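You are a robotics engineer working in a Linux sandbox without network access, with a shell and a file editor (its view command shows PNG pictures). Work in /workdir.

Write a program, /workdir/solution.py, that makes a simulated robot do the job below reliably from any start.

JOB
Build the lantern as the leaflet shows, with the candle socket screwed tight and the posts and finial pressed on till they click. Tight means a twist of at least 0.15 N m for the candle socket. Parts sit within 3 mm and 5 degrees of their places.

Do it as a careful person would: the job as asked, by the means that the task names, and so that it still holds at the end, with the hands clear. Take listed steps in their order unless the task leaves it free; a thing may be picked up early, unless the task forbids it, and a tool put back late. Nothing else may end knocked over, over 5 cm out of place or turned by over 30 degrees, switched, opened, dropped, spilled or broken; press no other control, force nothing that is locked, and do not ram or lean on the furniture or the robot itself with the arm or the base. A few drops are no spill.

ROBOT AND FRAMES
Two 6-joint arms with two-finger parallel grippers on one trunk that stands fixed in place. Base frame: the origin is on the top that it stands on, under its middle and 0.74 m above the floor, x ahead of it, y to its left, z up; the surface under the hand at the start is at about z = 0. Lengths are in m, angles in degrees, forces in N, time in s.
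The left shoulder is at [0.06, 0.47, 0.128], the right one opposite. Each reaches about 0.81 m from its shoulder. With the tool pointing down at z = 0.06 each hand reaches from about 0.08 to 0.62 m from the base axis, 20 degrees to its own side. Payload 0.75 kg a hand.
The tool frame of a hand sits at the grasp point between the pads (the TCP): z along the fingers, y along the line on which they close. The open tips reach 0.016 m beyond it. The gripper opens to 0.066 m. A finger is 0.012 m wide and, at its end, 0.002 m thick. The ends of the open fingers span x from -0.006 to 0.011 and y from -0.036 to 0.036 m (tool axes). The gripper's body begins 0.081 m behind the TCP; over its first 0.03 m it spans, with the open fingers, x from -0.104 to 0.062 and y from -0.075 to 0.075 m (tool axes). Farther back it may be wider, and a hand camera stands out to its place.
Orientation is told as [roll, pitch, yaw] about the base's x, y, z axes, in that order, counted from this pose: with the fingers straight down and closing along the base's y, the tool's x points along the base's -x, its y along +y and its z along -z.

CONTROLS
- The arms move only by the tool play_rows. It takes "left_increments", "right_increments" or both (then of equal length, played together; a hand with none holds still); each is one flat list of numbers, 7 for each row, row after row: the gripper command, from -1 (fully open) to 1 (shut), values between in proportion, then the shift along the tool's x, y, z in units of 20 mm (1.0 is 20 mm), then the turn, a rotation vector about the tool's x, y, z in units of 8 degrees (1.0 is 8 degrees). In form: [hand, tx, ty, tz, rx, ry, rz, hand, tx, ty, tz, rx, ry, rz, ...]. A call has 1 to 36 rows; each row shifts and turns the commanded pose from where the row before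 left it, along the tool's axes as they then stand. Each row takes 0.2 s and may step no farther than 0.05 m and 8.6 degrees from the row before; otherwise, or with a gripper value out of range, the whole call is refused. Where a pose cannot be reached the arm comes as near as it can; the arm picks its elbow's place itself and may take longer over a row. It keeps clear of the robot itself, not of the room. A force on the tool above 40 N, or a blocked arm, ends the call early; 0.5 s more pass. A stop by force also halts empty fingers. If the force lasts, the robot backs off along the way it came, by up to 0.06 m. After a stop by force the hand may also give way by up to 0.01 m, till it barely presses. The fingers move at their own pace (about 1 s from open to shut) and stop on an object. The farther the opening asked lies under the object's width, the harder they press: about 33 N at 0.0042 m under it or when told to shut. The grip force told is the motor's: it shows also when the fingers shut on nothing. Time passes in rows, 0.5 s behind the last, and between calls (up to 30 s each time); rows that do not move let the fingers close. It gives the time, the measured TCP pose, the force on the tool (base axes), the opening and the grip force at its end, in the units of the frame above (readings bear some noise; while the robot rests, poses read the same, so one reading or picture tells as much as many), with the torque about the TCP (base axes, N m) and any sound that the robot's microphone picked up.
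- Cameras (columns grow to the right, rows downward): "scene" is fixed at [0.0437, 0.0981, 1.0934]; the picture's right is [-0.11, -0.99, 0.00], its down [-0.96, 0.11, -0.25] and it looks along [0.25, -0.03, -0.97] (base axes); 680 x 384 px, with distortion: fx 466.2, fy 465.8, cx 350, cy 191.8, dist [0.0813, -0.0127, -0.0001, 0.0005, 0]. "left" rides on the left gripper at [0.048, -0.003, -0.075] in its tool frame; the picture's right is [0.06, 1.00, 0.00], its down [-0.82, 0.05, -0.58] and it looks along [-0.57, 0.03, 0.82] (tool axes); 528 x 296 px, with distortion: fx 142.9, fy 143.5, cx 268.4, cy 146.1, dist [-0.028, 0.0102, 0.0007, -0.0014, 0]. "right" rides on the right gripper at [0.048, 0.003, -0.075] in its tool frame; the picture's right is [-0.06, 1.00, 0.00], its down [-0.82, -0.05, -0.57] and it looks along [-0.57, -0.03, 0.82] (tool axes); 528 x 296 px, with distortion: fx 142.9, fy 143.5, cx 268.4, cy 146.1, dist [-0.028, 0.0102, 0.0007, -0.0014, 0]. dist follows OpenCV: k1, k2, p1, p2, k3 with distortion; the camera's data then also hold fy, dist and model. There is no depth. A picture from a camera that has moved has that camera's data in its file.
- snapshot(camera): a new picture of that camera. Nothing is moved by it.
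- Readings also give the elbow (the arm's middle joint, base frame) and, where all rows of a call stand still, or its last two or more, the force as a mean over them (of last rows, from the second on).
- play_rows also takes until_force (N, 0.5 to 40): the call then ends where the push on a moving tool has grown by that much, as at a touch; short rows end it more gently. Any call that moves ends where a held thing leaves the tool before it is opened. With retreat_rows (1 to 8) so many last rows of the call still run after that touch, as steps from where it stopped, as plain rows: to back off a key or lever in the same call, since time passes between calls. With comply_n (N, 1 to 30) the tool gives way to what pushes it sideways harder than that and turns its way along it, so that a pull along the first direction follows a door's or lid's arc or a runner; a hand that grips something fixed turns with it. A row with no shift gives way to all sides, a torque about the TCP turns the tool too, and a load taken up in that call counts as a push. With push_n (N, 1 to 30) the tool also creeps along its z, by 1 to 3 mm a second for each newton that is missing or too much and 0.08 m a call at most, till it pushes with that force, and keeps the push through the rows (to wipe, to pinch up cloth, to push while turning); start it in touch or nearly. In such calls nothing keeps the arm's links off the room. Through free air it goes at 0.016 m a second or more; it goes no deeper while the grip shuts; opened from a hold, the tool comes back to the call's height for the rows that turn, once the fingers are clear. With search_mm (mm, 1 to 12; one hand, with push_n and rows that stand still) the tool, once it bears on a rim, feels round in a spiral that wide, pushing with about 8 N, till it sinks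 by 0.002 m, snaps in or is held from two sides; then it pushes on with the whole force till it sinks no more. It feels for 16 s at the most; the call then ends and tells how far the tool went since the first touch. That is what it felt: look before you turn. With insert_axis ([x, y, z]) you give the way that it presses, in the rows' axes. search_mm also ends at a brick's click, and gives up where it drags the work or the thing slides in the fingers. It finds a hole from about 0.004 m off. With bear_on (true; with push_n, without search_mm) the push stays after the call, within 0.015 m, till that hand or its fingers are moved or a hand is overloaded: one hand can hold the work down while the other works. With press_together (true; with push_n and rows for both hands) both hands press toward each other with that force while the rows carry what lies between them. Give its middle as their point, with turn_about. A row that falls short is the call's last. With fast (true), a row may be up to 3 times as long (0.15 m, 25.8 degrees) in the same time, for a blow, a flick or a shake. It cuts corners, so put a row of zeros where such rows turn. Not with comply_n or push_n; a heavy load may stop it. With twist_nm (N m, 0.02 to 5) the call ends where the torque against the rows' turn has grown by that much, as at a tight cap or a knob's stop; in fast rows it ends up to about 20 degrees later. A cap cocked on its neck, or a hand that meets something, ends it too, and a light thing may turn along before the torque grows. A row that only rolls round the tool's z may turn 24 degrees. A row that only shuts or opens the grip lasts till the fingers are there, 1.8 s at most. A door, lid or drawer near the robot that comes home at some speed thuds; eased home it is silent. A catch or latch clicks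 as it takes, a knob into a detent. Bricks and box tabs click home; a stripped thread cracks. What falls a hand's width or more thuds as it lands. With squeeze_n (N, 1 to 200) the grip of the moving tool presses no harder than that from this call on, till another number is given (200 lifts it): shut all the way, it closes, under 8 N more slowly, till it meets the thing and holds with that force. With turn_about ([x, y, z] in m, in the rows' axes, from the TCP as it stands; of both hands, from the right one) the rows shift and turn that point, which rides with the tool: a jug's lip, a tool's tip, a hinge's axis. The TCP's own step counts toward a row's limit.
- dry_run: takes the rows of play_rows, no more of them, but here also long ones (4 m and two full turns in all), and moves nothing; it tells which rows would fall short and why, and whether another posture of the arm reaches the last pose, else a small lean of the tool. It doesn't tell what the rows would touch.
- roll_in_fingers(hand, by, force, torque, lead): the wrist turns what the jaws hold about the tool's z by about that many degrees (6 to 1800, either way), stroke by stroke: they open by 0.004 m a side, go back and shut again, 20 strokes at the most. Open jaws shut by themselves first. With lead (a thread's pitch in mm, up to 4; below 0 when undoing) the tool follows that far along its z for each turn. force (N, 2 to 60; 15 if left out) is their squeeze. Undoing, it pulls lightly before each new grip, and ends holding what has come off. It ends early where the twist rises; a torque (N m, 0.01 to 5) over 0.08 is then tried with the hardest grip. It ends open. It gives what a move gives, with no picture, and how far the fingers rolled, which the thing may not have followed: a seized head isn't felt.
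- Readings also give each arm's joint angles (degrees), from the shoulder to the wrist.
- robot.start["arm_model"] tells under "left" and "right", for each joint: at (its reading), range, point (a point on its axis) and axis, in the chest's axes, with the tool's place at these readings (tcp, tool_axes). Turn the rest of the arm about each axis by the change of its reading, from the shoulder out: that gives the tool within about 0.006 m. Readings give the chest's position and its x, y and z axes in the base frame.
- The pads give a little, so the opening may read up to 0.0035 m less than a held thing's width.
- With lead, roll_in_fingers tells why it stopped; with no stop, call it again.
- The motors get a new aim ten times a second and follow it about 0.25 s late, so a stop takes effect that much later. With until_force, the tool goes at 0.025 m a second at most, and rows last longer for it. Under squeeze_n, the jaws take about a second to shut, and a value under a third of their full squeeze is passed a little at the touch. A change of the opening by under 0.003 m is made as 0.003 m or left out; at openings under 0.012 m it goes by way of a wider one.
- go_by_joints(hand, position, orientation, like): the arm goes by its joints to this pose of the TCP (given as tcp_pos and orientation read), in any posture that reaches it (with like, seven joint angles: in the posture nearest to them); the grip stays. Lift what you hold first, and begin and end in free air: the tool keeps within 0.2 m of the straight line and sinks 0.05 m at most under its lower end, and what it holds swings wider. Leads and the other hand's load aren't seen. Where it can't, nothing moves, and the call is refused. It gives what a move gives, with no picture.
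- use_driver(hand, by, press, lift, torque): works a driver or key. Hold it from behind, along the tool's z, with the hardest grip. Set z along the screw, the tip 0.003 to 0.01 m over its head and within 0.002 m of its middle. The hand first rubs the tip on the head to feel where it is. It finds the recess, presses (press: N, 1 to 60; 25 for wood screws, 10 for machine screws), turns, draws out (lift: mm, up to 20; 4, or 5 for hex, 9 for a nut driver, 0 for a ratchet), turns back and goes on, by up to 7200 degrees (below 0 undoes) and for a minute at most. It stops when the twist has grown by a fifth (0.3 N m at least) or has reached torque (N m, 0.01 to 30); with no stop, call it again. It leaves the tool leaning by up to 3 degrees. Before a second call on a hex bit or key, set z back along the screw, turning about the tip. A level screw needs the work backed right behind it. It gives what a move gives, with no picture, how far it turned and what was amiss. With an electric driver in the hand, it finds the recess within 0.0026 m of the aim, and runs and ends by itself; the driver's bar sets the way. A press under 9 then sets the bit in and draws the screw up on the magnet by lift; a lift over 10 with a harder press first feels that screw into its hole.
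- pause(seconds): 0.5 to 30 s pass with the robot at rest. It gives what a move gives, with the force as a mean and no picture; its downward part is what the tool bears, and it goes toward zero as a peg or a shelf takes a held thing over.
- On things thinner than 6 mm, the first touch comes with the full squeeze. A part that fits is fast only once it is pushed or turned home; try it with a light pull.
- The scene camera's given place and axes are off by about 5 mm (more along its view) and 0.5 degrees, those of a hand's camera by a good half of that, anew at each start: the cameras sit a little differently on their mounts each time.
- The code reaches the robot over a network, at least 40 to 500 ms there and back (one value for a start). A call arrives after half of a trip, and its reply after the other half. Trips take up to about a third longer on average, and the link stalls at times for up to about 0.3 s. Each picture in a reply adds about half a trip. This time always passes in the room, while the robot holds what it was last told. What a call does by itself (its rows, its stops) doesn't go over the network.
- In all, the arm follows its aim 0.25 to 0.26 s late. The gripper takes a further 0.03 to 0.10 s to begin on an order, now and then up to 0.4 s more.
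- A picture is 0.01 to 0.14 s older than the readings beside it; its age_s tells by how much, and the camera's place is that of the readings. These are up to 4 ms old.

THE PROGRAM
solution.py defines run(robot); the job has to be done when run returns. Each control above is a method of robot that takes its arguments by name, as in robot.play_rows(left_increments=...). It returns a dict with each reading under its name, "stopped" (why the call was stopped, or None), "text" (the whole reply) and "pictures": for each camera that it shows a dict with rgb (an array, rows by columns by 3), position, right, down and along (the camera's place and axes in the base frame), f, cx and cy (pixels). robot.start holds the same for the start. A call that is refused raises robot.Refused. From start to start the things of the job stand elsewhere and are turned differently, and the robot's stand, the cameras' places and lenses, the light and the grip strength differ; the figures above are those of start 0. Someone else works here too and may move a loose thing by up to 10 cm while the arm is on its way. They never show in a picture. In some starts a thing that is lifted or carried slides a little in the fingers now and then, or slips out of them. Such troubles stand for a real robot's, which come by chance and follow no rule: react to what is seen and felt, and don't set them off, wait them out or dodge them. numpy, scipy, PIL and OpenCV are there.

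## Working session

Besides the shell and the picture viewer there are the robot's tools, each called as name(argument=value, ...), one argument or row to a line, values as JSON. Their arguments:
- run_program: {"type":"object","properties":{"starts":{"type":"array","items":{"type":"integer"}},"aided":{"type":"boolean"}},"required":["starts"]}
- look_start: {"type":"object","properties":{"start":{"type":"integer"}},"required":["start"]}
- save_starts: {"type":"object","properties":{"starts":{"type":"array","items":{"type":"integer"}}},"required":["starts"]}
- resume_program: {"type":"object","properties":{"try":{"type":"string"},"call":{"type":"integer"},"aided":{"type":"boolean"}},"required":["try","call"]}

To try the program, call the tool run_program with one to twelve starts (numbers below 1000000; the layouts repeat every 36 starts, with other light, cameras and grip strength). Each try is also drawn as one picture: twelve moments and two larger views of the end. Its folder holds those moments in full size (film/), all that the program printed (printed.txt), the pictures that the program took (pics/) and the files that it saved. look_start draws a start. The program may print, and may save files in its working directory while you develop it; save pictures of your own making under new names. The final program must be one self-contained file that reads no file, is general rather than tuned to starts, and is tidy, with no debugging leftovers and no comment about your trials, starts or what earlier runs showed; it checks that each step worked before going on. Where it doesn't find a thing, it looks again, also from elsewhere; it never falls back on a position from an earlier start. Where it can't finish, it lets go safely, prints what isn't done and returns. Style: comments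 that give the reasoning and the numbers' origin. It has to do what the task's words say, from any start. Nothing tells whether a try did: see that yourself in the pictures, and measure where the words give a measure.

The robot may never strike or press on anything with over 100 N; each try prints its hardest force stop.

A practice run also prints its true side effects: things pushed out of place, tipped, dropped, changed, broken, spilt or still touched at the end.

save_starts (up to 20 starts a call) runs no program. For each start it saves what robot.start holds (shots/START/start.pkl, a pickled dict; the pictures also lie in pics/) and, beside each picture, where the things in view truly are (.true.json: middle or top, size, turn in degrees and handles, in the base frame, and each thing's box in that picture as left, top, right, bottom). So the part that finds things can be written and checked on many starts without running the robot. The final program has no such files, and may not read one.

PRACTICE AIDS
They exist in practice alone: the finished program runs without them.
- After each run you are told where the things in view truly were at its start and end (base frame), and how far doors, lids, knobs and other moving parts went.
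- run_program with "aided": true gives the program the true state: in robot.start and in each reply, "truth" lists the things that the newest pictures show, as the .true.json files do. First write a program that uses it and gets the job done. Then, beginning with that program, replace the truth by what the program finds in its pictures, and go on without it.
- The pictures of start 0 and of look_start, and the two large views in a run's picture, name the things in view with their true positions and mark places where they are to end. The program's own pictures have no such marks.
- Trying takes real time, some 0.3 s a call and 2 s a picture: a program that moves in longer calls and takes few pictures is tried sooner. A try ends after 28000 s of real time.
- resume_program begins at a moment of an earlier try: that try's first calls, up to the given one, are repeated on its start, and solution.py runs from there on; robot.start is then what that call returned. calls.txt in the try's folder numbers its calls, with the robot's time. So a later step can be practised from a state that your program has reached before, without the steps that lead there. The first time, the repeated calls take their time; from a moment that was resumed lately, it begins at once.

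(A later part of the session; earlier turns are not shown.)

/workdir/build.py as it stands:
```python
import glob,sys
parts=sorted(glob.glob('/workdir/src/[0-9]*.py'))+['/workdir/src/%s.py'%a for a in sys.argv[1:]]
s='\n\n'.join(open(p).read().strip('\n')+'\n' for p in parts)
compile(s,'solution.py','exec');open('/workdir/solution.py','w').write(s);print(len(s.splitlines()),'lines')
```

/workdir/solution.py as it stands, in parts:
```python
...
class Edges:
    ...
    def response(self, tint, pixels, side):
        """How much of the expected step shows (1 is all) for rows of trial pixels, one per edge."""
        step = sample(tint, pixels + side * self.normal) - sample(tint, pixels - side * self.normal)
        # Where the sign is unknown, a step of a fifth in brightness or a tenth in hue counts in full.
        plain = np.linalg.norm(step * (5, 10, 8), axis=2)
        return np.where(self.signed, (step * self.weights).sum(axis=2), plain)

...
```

```bash
cd /workdir && head -270 src/70_job.py
```

```text
# ---------------------------------------------------------------------------------- the job

TRIES = 7               # for each step
SEATED = 4.5 * MM       # a part that is farther from its place stands on a rim: the least stroke is 12 mm
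ENTRY = 16 * MM         # so far down, a pane is past the funnels at the grooves' tops, which are 8 mm long
AWKWARD = 6             # a plan's cost from which a change of grip on the table is weighed
# Where lining up by eye has failed twice, the places round the aim are tried, in mm.
DODGES = ((0, 0), (0, 0), (1.5, 0), (-1.5, 0), (0, 1.5), (0, -1.5))
TWIST = 0.2             # N m beyond the wrist's friction; the task asks for 0.15


def tipped(degrees, height, middle=0):
    """A part's pose when tipped over about a point of its axis, so many mm up, that lies at a height."""
    return pose((0, 0, height * MM), turn(1, degrees * DEG)) @ pose((0, 0, -middle * MM))


class Job:
    def __init__(self, robot):
        self.world = world = World(robot.start)
        upright, square, anyhow = (np.eye(4), 0), (np.eye(4), 90 * DEG), 360 * DEG
        self.base = world.add("base", base_shape(), square)
        self.dish = world.add("dish", dish_shape(), upright, turned=True, wobble=1.5)
        self.socket = world.add("socket", socket_shape(), (tipped(90, 14.4, 19), anyhow), upright,
                                falls=[(tipped(74, 13.8, 19), anyhow), (tipped(180, 38.5), 0)], turned=True)
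        self.candle = world.add("candle", candle_shape(), upright, (tipped(90, 9.8, 28), anyhow), turned=True)
        self.frame = world.add("frame", frame_shape(), square, wobble=1.5)
        self.roof = world.add("roof", roof_shape(), square, turned=True, wobble=0.7)
        self.finial = world.add("finial", finial_shape(), (tipped(82, 13, 17), anyhow), upright,
                                falls=[(tipped(110, 14, 17), anyhow)], turned=True, wobble=1.5)
        self.holder = world.add("holder", holder_shape(), (np.eye(4), 180 * DEG), rough=1)
        self.rack = world.add("rack", rack_shape(), (np.eye(4), anyhow), rough=1)
        self.shelves = world.add("shelves", shelves_shape(), upright, rough=FURNITURE)
        self.leaflet = world.add("leaflet", leaflet_shape(), (tipped(30, 0), 0), rough=FURNITURE)
        # A post that is lost may stay on its foot or lie, on the table or on its holder, or lean from one to the other.
        perches = ([(tipped(0, 14 + level), 90 * DEG) for level in (0, 24)]
                   + [(tipped(angle, height, 65), anyhow) for angle, height in ((90, 35.6), (82, 21), (98, 21))])
        self.posts = [world.add(f"post {count + 1}", post_shape(), (tipped(90, 11.6, 65), anyhow),
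                                falls=perches, slender=True) for count in range(4)]
        self.panes = {colour: world.add(colour + " pane", pane_shape(colour), slender=True) for colour in PANES}
        # Both lean a little in their slots, and may stand off their middles.
        for post, slot in zip(self.posts, POST_SLOTS):
            world.put(post, pose((slot, 0, 24 * MM)), doubt(0.6, 0.5, 1, 0.3), self.holder)
        for pane, slot in zip(self.panes.values(), PANE_SLOTS):
            world.put(pane, pose((0, slot, 8 * MM)), doubt(1, 1, 0.5, 0.3) * (1.5, 0.6, 1, 1.3, 0.2, 1), self.rack)
        self.arms = Arms(robot, world)
        self.eyes = Eyes(world, self.arms, self.base, [self.base, self.rack, self.holder, self.frame, self.roof,
                                                       self.finial, self.socket, self.dish, self.candle])
        self.held = None        # the handling and the grip of the part that is in a hand
        self.ends = []          # where that part came from and where it goes, as (carrier, pose) pairs
        self.pressed = None     # the part that was last pressed home
        self.trusted = set()    # things that seemed gone in this step, and were then found in their places
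        self.sides = {}         # each pane's place

    # ------------------------------------------------------------------------------ taking

    def expect(self, body, shares):
        """Raises Missing if a thing should have shown in some views and did not."""
        shares = [share for share in shares if share is not None]
        if shares and not seen(max(shares)) and body not in self.trusted:
            raise Missing(body)

    def holds(self, hand, how):
        """The pads give by up to 3.5 mm, but less on something thin."""
        return max(how.width - 4.5 * MM, 0.35 * how.width) < self.world.width[hand] < how.width + 2 * MM

    def approach(self, part, how, hand, grip):
        """Brings the open fingers round a part."""
        world, arms, eyes = self.world, self.arms, self.eyes
        arms.grip(hand, how.opening)
        arms.travel(hand, raised(world.pose(part) @ grip, STANDOFF), world.pose(part) @ grip)
        axis = world.pose(part)[:3, 2]
        shares = eyes.look([hand], self.base, part.root, part, anew=part if axis[2] < 0.5 else None)
        self.expect(part.root, [shares.get(part.root), shares.get(part)])
        if axis @ world.pose(part)[:3, 2] < np.cos(15 * DEG):
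            raise Trouble(f"the {part.name} lies otherwise than it seemed")
        arms.settle(hand, raised(world.pose(part) @ grip, STANDOFF), 1.5 * MM)
        if arms.sink(hand, world.pose(part) @ grip, 8 * MM) > 6 * MM:
            raise Missing(part, "does not let the fingers down round it")
        eyes.look([hand], part)

    def take(self, part, how, plan):
        world, arms, hand, stand = self.world, self.arms, plan.hand, part.root
        self.approach(part, how, hand, plan.grip)
        arms.grip(hand, 0, squeeze_n=how.squeeze)
        if not self.holds(hand, how):
            raise Missing(part, f"is not between the fingers, which shut to {world.width[hand] / MM:.0f} mm")
        self.held, self.ends = (how, plan.grip), [(part.parent, part.local)]
        self.pressed, arms.clicked = None, False
        world.clasp(part, hand, plan.grip)
        if stand is part:
            self.draw_out(part)
        else:
            world.loosen(stand, 2 * stand.give)     # it may be dragged along a little
        arms.rise(hand, how.stroke + HOVER if stand is self.base else how.lift)
        # A wide part that has swivelled between the pads would hit what it is meant to pass over.
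        if part.large and (self.eyes.look([hand], part)[part] or 1) < 0.7 * MATCH:
            self.put_back(part)
            raise Trouble(f"the {part.name} hung askew in the fingers")

    def draw_out(self, part):
        """Draws a held part back, just over the table, until it is 12 mm clear of the shelves above it."""
        world, hand, marks = self.world, part.parent, self.eyes.marks(part)
        shelves, start = [(self.shelves.shape, world.pose(self.shelves))], world.pose(hand)
        back = 0
        while gaps_to(shelves, marks - (back, 0, 0), 0.02).min() <= 12 * MM:
            back += 5 * MM
        if back:
            self.ends = [(None, pose((-back, 0, 0)) @ self.ends[0][1])]
            for shift in ((0, 0, 12 * MM), (-back, 0, 12 * MM)):
                self.arms.free(self.arms.slide(hand, pose(shift) @ start))

    # ------------------------------------------------------------------------------ placing

    def watch(self, part, stops):
        """Has the idle hand look at the foot of a held part. The holding hand's camera judges
        distance poorly, so a view across its own is best."""
        world, idle = self.world, OTHER[part.parent]
        marks = load_balls(part.shape, stops[1] @ part.local)[:, :3]
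        marks = marks[marks[:, 2] < marks[:, 2].min() + 0.04]
        _, tool = lookout(world, idle, marks, stops, heading(stops[0][:3, 1]) + np.pi / 2)
        if tool is not None and miss(world.pose(idle), tool)[0] > 12 * MM:
            self.arms.opening[idle] = OPEN
            with contextlib.suppress(NoWay):
                self.arms.visit(idle, tool)

    def cameras(self, part, hand, carrier):
        """Who looks at a part being placed. From aside, the dish mirrors too much to be measured."""
        return [hand] if carrier is None or part is self.dish else [OTHER[hand], hand]

    def inspect(self, part, hand, carrier):
        """Looks at a part and at what it goes on."""
        root = carrier.root if carrier else self.base
        shares = self.eyes.look(self.cameras(part, hand, carrier), root, carrier, part)
        if carrier:
            self.expect(root, [shares.get(root), shares.get(carrier)])

    def slid(self, part, how, goal):
        """Tells whether a held part was seen to have moved so far in the fingers that the arm has to
        find a new way for it. If the fingers now touch down first, it may be let go a little higher."""
        grip = inverse(part.local)
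        if np.less(miss(self.held[1], grip), (6 * MM, 4 * DEG)).all():
            return False
        self.held = self.held[0], grip
        if not np.isfinite(placing(self.world, part.parent, part, how, grip[None], [(0, raised(goal, SEATED))])).all():
            raise Trouble(f"the {part.name} has slid in the fingers")
        return True

    def line_up(self, part, how, carrier, place):
        """Brings a held part to just over its place, by eye, until a look asks for no more than a
        small move. Returns the tool's pose as a function of the part's height over that place."""
        world, arms, hand = self.world, self.arms, part.parent

        def tool(height):
            return raised(world.pose(carrier) @ place, height) @ inverse(part.local)

        def hover():
            arms.travel(hand, tool(how.stroke + HOVER), tool(0))
            if len(self.cameras(part, hand, carrier)) > 1:
                self.watch(part, [tool(0), tool(how.stroke), tool(STANDOFF)])
            world.loosen(part, part.give)

        hover()
        for _ in range(4):
            self.inspect(part, hand, carrier)
            if self.slid(part, how, world.pose(carrier) @ place):
                hover()
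                continue
            close = self.astray(part, carrier, raised(place, how.stroke + 4 * MM)) < 4 * MM
            arms.settle(hand, tool(how.stroke + 4 * MM), (0.9 if close else 2) * MM, part.local[:3, 3])
            if close or carrier is None:
                break
        return tool

    def astray(self, part, carrier, place):
        """How far a part is from a place: at its middle, or in height at any corner."""
        corners = part.shape.corners
        off = carry(self.world.pose(part), corners) - carry(self.world.pose(carrier) @ place, corners)
        return max(np.linalg.norm(off.mean(axis=0)), np.abs(off[:, 2]).max())

    def lower(self, part, how, carrier, place):
        """Lines a held part up and lowers it; tells whether it went in. The arm is soft and stops at a
        touch, so landing on a rim does no harm. But a pane may swivel on a rim instead of stopping
        the arm, so it halts for a look once it should be in the grooves."""
        world, arms, hand = self.world, self.arms, part.parent
        tool = self.line_up(part, how, carrier, place)
        # Half of its way in, a part is past the rim, and finds the rest when let go or pressed.
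        enough = min(how.stroke / 2, 8 * MM) if carrier else 2 * SEATED
        heights = (how.stroke - ENTRY, 0) if how.stroke > 2 * ENTRY else (0,)
        for height, goal in [(height, tool(height - 2 * MM)) for height in heights]:
            short = arms.sink(hand, goal, 3 * MM if len(heights) == 1 else 5 * MM) - 2 * MM
            if not self.holds(hand, how):
                raise Trouble(f"the {part.name} has slipped out")
            world.loosen(part, part.give)       # the touch may have shifted both
            world.loosen(self.base, 1.5 * self.base.give)
            # A slender part that went straight down all its way is in; others may be down on one side only.
            straight = np.hypot(*(world.pose(hand) - goal)[:2, 3]) < SEATED
            sure = carrier is None or (part.slender and not height and straight)
            if short < enough and not (sure or arms.clicked):
                self.inspect(part, hand, carrier)
                short = self.astray(part, carrier, raised(place, height))
            if short >= enough and not arms.clicked:
                arms.rise(hand, tool(how.stroke + HOVER)[2, 3] - world.pose(hand)[2, 3])
                return False
        return True

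    def set_down(self, part, how, carrier, place):
        self.ends.append((carrier, place))
        if not any(self.lower(part, how, carrier, pose(np.append(dodge, 0) * MM) @ place) for dodge in DODGES):
            raise Trouble(f"the {part.name} does not go into its place")

    def click(self, part):
        """Presses a held part straight down, harder and harder, until it is heard to click. No push
        fit takes more than 30 N."""
        world, arms, hand = self.world, self.arms, part.parent
        for force in (10, 15, 20, 25, 30):
            if not arms.clicked:
                arms.press(hand, world.pose(part)[:3, 3], force)
        arms.press(hand, np.zeros(3), 0)
        self.pressed = part

    def centre_roof(self, hand):
        """The play of the frame and that of the roof add up to nearly 3 mm, and pressing takes it all up
        to one side. The finial, once it is on, is a handle by which to slide the roof to the middle."""
        world = self.world
        for body in (self.frame, self.roof):
            world.loosen(body, body.give)
        if seen(self.eyes.look([OTHER[hand], hand], self.base, self.frame, self.roof)[self.roof]):
            off = np.clip((world.pose(self.base) - world.pose(self.roof))[:3, 3] * (1, 1, 0), -2.5 * MM, 2.5 * MM)
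            goal = pose(off) @ world.pose(hand)
            for _ in range(4):
                if np.hypot(*(goal - world.pose(hand))[:2, 3]) > 1.1 * MM:
                    self.arms.slide(hand, goal)

    def let_go(self, part, carrier, place):
        world, arms, hand, how = self.world, self.arms, part.parent, self.held[0]
        world.put(part, place, doubt(1, 1, 1) if carrier else doubt(3, 0.05, 3, 0.3), carrier)
        arms.grip(hand, how.opening)
        self.held = None
        arms.rise(hand, STANDOFF)

    def put_back(self, part):
        """Returns a held part to where it came from, or at least lets go of it on something."""
        world, hand, how, (carrier, place) = self.world, part.parent, self.held[0], self.ends[0]
        try:
            self.set_down(part, how._replace(stroke=0.7 * how.lift), carrier, place)
        except Trouble:
            if not self.holds(hand, how):
                raise
            self.arms.sink(hand, raised(world.pose(hand), -world.pose(part)[2, 3] - 0.02), 5 * MM)
            carrier, place = None, world.pose(part)
        self.let_go(part, carrier, place)

    # ------------------------------------------------------------------------------ carrying

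    def relay(self, part, how, goals, direct):
        """Sets a part down on the table, turned or stood up, if that makes its way easier than the
        direct one. Tells whether it did."""
        stations = [(station, period) for spot in free_spots(self.world, part) for rest, period in part.rests
                    for _, station in turned(pose(spot) @ rest, np.arange(0, max(period - DEG, DEG), 30 * DEG))]
        onward = choose(self.world, part, how, goals, [station for station, _ in stations]) if stations else []
        ends = [end for plan, (station, period) in zip(onward, stations) if plan.hand
                for end in turned(station, np.arange(0, 359 * DEG, period) if period else ALL_ROUND, plan.cost + 3)]
        ways = [way._replace(stroke=5 * MM) for way in (how, *how.others) if ends]
        plan, how = min([(direct, None)] + [(choose(self.world, part, way, ends)[0], way) for way in ways],
                        key=lambda option: option[0].cost)
        if how is None:
            return False
        self.take(part, how, plan)
        self.set_down(part, how, None, ends[plan.goal][1])
        self.let_go(part, None, ends[plan.goal][1])
```

```bash
cd /workdir && tail -n +271 src/70_job.py
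```

```text
        self.expect(part, [self.eyes.look([plan.hand], self.base, part)[part]])
        return True

    def bring(self, part, how, carrier, places):
        """Takes a part and lowers it into the easiest of its (cost, pose) places; returns that pose."""
        world = self.world

        def goals(height=0):
            return [(cost, raised(world.pose(carrier) @ place, height)) for cost, place in places]

        if part.parent not in HANDS:
            self.eyes.check_table()
            plan = choose(world, part, how, goals())[0]
            if plan.cost > AWKWARD and self.relay(part, how, goals(), plan):
                plan = choose(world, part, how, goals())[0]
            if plan.hand is None:
                raise Trouble(f"no grip takes the {part.name} to its place")
            self.take(part, how, plan)
        self.eyes.check_table()
        costs = placing(world, part.parent, part, how, self.held[1][None], goals(SEATED))[:, 0]
        if not np.isfinite(costs.min()):
            self.put_back(part)
            raise Trouble(f"the {part.name} can no longer be placed with that grip")
        self.set_down(part, how, carrier, places[costs.argmin()][1])
        return places[costs.argmin()][1]

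    def sits(self, part, carrier, places):
        return part.parent is carrier and min(self.astray(part, carrier, place) for _, place in places) < SEATED

    def check_seat(self, part, cameras, place, places):
        """Looks whether a part that was let go has stayed in its place. One view can misjudge that,
        and to take a part off again is a risk of its own, so all views have to speak against it."""
        carrier, shares = part.parent, []
        for camera in cameras:
            self.world.put(part, place, part.give, carrier)
            shares.append(self.eyes.look([camera], carrier.root, carrier, part)[part])
            if seen(shares[-1]) and self.sits(part, carrier, places):
                return
        self.expect(part, shares)
        if not self.sits(part, carrier, places):
            raise Missing(part, f"seems to sit {self.astray(part, carrier, place) / MM:.0f} mm off its place")

    def fit(self, part, how, carrier, places):
        if not self.sits(part, carrier, places):
            place = self.bring(part, how, carrier, places)
            cameras = self.cameras(part, part.parent, carrier)
            self.let_go(part, carrier, place)
            self.check_seat(part, cameras, place, places)

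    def press_on(self, part, how, carrier, places):
        """Fits a part that clicks. The click shows that it is home, and from then on it cannot move.
        A click between two calls goes unheard, so after the hardest push it is enough to see the part
        in its place: to pull at it would lift the whole lantern."""
        if not (self.pressed is part and self.sits(part, carrier, places)):
            place = self.bring(part, how, carrier, places)
            cameras = self.cameras(part, part.parent, carrier)
            self.click(part)
            self.world.loosen(self.base, self.base.give)
            if carrier is self.roof:
                self.centre_roof(part.parent)
            self.let_go(part, carrier, place)
            if not self.arms.clicked:
                print(f"  the {part.name} was pressed with 30 N, but no click was heard")
                self.check_seat(part, cameras, place, places)
        self.fix(part, carrier, min((place for _, place in places), key=lambda place: sum(miss(part.local, place))))

    def fix(self, part, carrier, place):
        part.fast = True
        self.world.put(part, place, np.zeros(6), carrier)

    # ------------------------------------------------------------------------------ the steps

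    def survey(self):
        """What is missed may be missed because of a false match, so then all is done anew."""
        try:
            self.eyes.survey(self.leaflet, self.shelves)
        except Missing as missing:
            raise Trouble(missing) from None

    def sweep(self):
        """The hand that can turn the socket farthest in one stroke, its first grip, and that angle."""
        world, strokes = self.world, []
        for hand in HANDS:
            costs = taking(world, hand, SCREWING, [world.pose(self.socket)])[0]
            tools = np.array([world.pose(self.socket) @ grip for _, grip in SCREWING.grips])
            order = np.argsort(SENSE[hand] * world.joints_for(hand, tools)[:, 5])
            for first, steps in itertools.product(range(len(order)), range(3, 16)):
                if first + steps < len(order):
                    worst = costs[order[first:first + steps + 1]].max()
                    strokes.append((worst + len(order) / steps, hand, order[first], steps))
        cost, hand, first, steps = min(strokes)
        if not np.isfinite(cost):
            raise Trouble("there is no room to turn the socket")
        return hand, SCREWING.grips[first][1], steps * ALL_ROUND[1]

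    def screw(self):
        """Turns the socket clockwise, stroke by stroke, until it resists a fast twist and then a slow one.
        The thread has three turns; a stop before that may be the wrist's friction, and has to recur."""
        world, arms = self.world, self.arms
        hand, grip, stroke = self.sweep()
        arms.park(OTHER[hand])
        self.approach(self.socket, SCREWING, hand, grip)
        first, turns, stops = world.joints[hand][5], 0, 0
        while turns < 6:
            arms.grip(hand, 0, squeeze_n=SCREWING.squeeze)
            if not self.holds(hand, SCREWING):
                raise Missing(self.socket, "is not between the fingers")
            tight = (arms.roll(hand, stroke, 7 * DEG, twist_nm=TWIST)["stopped"]
                     and arms.roll(hand, 14 * DEG, 2 * DEG, twist_nm=TWIST)["stopped"])
            turns += abs(world.joints[hand][5] - first) / (360 * DEG)
            if not self.holds(hand, SCREWING):
                raise Missing(self.socket, "has left the fingers")
            arms.grip(hand, SCREWING.opening)
            stops = stops + 1 if tight else 0
            if stops > (0 if turns > 2.7 else 2):
                arms.rise(hand, STANDOFF)
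                return
            arms.free(arms.roll(hand, SENSE[hand] * (first - arms.aim[hand][5]), 20 * DEG))
        raise Trouble("the socket turns without getting tight")

    def fit_socket(self):
        self.fit(self.socket, SOCKET, self.base, turned(SOCKET_START, ALL_ROUND))
        self.screw()
        self.fix(self.socket, self.base, SOCKET_PLACE)
        self.world.loosen(self.base, 2 * self.base.give)

    def fit_candle(self):
        if self.candle.parent is None and self.candle.local[2, 2] < 0.5:
            self.eyes.find_wick(self.candle)
        self.fit(self.candle, CANDLE, self.socket, turned(CANDLE_PLACE, ALL_ROUND))

    def fit_post(self):
        """The hole that is hardest to reach goes first, as each post takes some room from the next."""
        world, base = self.world, self.world.pose(self.base)
        filled = [post.local for post in self.posts if post.fast]
        holes = [hole for hole in POST_PLACES if all(miss(place, hole)[0] > 0.01 for place in filled)]
        loose = [post for post in self.posts if not post.fast]
        loose = [post for post in loose if post.parent is not self.holder] or loose
        hardest, post = holes[0], loose[0]
        if post.parent not in HANDS:
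            costs = np.array([[choose(world, post, POST, turned(base @ hole, SQUARE))[0].cost for post in loose]
                              for hole in holes])
            row = np.minimum(costs.min(axis=1), 20).argmax()
            hardest, post = holes[row], loose[costs[row].argmin()]
        places = [place for hole in holes for place in turned(hole, SQUARE, 0 if hole is hardest else AWKWARD)]
        self.press_on(post, POST, self.base, places)

    def pane_cost(self, colour, place):
        goals = turned(self.world.pose(self.base) @ place, SQUARE[::2])
        return min(choose(self.world, self.panes[colour], PANE, goals)[0].cost, 30)

    def fit_panes(self, pair):
        """The base is alike on all sides, so the red pane may go on whichever suits the arms best; a
        tie goes to the one that faces the robot. The leaflet leaves the order within a pair free."""
        if not self.sides:
            costs = {colour: [self.pane_cost(colour, place) for place in PANE_PLACES] for colour in PANES}
            front = min(range(4), key=lambda side: 10 * (self.world.pose(self.base) @ PANE_PLACES[side])[0, 3] + sum(
                costs[colour][(side + count) % 4] for count, colour in enumerate(PANES_ROUND)))
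            self.sides = {colour: PANE_PLACES[(front + count) % 4] for count, colour in enumerate(PANES_ROUND)}
        if all(self.panes[colour].parent is self.rack for colour in pair):
            first, second = (self.pane_cost(colour, self.sides[colour]) for colour in pair)
            pair = pair[::-1] if first > second + 4 else pair
        for colour in sorted(pair, key=lambda colour: self.panes[colour].parent is self.rack):
            self.fit(self.panes[colour], PANE, self.base, turned(self.sides[colour], SQUARE[::2]))

    def steps(self):
        """The leaflet's steps, in its order."""
        do = functools.partial
        return [("finding the parts", self.survey),
                ("the drip dish", do(self.fit, self.dish, DISH, self.base, turned(DISH_PLACE, ALL_ROUND))),
                ("the socket, screwed tight", self.fit_socket),
                ("the candle", self.fit_candle),
                *[(f"the {nth} post", self.fit_post) for nth in ("first", "second", "third", "fourth")],
                ("the green and blue panes", do(self.fit_panes, PANES[:2])),
                ("the red and yellow panes", do(self.fit_panes, PANES[2:])),
                ("the top frame", do(self.fit, self.frame, FRAME, self.base, turned(FRAME_PLACE, SQUARE))),
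                ("the roof", do(self.fit, self.roof, ROOF, self.frame, turned(ROOF_PLACE, SQUARE))),
                ("the finial", do(self.press_on, self.finial, FINIAL, self.roof, turned(FINIAL_PLACE, ALL_ROUND)))]

    # ------------------------------------------------------------------------------ trouble

    def trace(self, part):
        """A part that has left the fingers is taken to have fallen straight down, until a look tells
        better. A slender one may have stayed on its feet, and the arms must not knock it over."""
        world, hung = self.world, self.world.pose(part)
        if part.slender:
            world.put(part, raised(hung, 24 * MM - self.eyes.marks(part)[:, 2].min()), ASKEW)
        else:
            world.put(part, pose(hung[:3, 3] * (1, 1, 0)) @ part.rests[0][0], doubt(5, 0.05, 5, 0.3))
        for carrier, place in self.ends:
            if np.hypot(*(world.pose(carrier) @ place - hung)[:2, 3]) < 0.01:
                world.put(part, place, doubt(1, 0.05, 1, 0.3) if carrier or not part.slender else ASKEW, carrier)
        self.eyes.upset.add(part)

    def free_hands(self):
        """Gets both hands up and clear, with their load if they still have it. Returns a part that
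        one has lost."""
        world, arms, lost = self.world, self.arms, None
        for hand in HANDS:
            part = world.load(hand)
            if part and arms.clicked:
                self.pressed = part
                self.let_go(part, *self.ends[-1])
            elif part and not self.holds(hand, self.held[0]):
                self.trace(part)
                lost, self.held = part, None
            if not world.load(hand) and arms.opening[hand] == 0:
                arms.grip(hand, min(world.width[hand] + 14 * MM, OPEN))
            arms.rise(hand)
        return lost

    def recover(self, trouble, regrip):
        missing = self.free_hands() or getattr(trouble, "body", None)
        self.eyes.check_table()
        if missing:
            before = self.world.pose(missing) if missing.known else None
            self.eyes.find(missing)
            if before is not None and miss(before, self.world.pose(missing))[0] < 8 * MM:
                self.trusted.add(missing)
        elif regrip and self.held:
            self.put_back(self.world.load("left") or self.world.load("right"))

    def attempt(self, step):
        """Tries a step a few times; after every second failure a held part is gripped anew."""
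        trouble, self.trusted = None, set()
        for count in range(TRIES):
            try:
                if trouble:
                    self.recover(trouble, regrip=count % 2 == 0)
                step()
                return True
            except Exception as latest:     # whatever went wrong, the hands are freed before anything else
                print(f"  {latest}")
                if isinstance(latest, Lost) and isinstance(trouble, Lost):
                    break
                trouble = latest
        return False

    def finish(self):
        """Leaves nothing in the hands, and the hands clear of the work."""
        with contextlib.suppress(Trouble):
            self.free_hands()
            if self.held:
                self.put_back(self.world.load("left") or self.world.load("right"))
        for hand in HANDS:
            with contextlib.suppress(Trouble):
                self.arms.park(hand)


def run(robot):
    job = Job(robot)
    steps = job.steps()
    while steps and job.attempt(steps[0][1]):
        print("Done:", steps.pop(0)[0])
    job.finish()
    print("Not done: " + "; ".join(name for name, _ in steps) if steps else "The lantern is built.")
```

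```bash
cd /workdir && export OMP_NUM_THREADS=1 OPENBLAS_NUM_THREADS=1 && grep -n "trial" src/[0-9]*.py && sed -i 's/rows of trial pixels/rows of guessed pixels/; s/\btrials\b/guesses/g; s/\btrial\b/guess/g' src/[0-9]*.py && grep -n "guess" src/[0-9]*.py | cut -c1-150; python3 build.py && awk 'length>120' solution.py | wc -l && python3 -m pyflakes solution.py 2>&1 | head; grep -n -i "truth\|pickle\|open(\|start [0-9]\|run 0" solution.py
```

```text
src/30_vision.py:145:        """How much of the expected step shows (1 is all) for rows of trial pixels, one per edge."""
src/30_vision.py:409:        picture come first, then ever finer ones round the best trials."""
src/30_vision.py:419:            trials = best[np.arange(count) % len(best)] + scale * self.random.normal(size=(count, 6))
src/30_vision.py:420:            trials = np.vstack([best, trials])
src/30_vision.py:423:            pixels = edges.pixel + np.einsum("nij,tj->tni", motion, trials)
src/30_vision.py:424:            merit = edges.score(tint, pixels, 2.0 if coarse else edges.SIDE) - 0.008 * np.square(trials).sum(axis=1)
src/30_vision.py:425:            best = trials[np.argsort(-merit)[:10]]
src/40_motion.py:86:        def trials():
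src/40_motion.py:103:        for count, trial in enumerate(trials()):
src/40_motion.py:104:            path = np.vstack([start, *between(trial, 2.5 * DEG)])
src/40_motion.py:111:                best, shortfall = trial, short
src/30_vision.py:145:        """How much of the expected step shows (1 is all) for rows of guessed pixels, one per edge."""
src/30_vision.py:409:        picture come first, then ever finer ones round the best guesses."""
src/30_vision.py:419:            guesses = best[np.arange(count) % len(best)] + scale * self.random.normal(size=(count, 6))
src/30_vision.py:420:            guesses = np.vstack([best, guesses])
src/30_vision.py:423:            pixels = edges.pixel + np.einsum("nij,tj->tni", motion, guesses)
src/30_vision.py:424:            merit = edges.score(tint, pixels, 2.0 if coarse else edges.SIDE) - 0.008 * np.square(guesses).sum(axis=1)
src/30_vision.py:425:            best = guesses[np.argsort(-merit)[:10]]
src/40_motion.py:86:        def guesses():
src/40_motion.py:103:        for count, guess in enumerate(guesses()):
src/40_motion.py:104:            path = np.vstack([start, *between(guess, 2.5 * DEG)])
src/40_motion.py:111:                best, shortfall = guess, short
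2486 lines
0
python3.13: No module named pyflakes
```

```bash
cd /workdir && sed -i 's/def guesses():/def routes():/; s/for count, guess in enumerate(guesses()):/for count, route in enumerate(routes()):/; s/\*between(guess, 2.5/*between(route, 2.5/; s/best, shortfall = guess, short/best, shortfall = route, short/' src/40_motion.py && sed -n 81,116p src/40_motion.py | grep -n "route" && python3 build.py && python3 -c "import ast;ast.parse(open('solution.py').read())" && rm -rf src_030 && cp -r src src_030 && md5sum solution.py
```

```text
1:    def route(self, start, goal):
6:        def routes():
23:        for count, route in enumerate(routes()):
24:            path = np.vstack([start, *between(route, 2.5 * DEG)])
31:                best, shortfall = route, short
2486 lines
afd27ece67df80d4d8d2fe4704c329ed  solution.py
```

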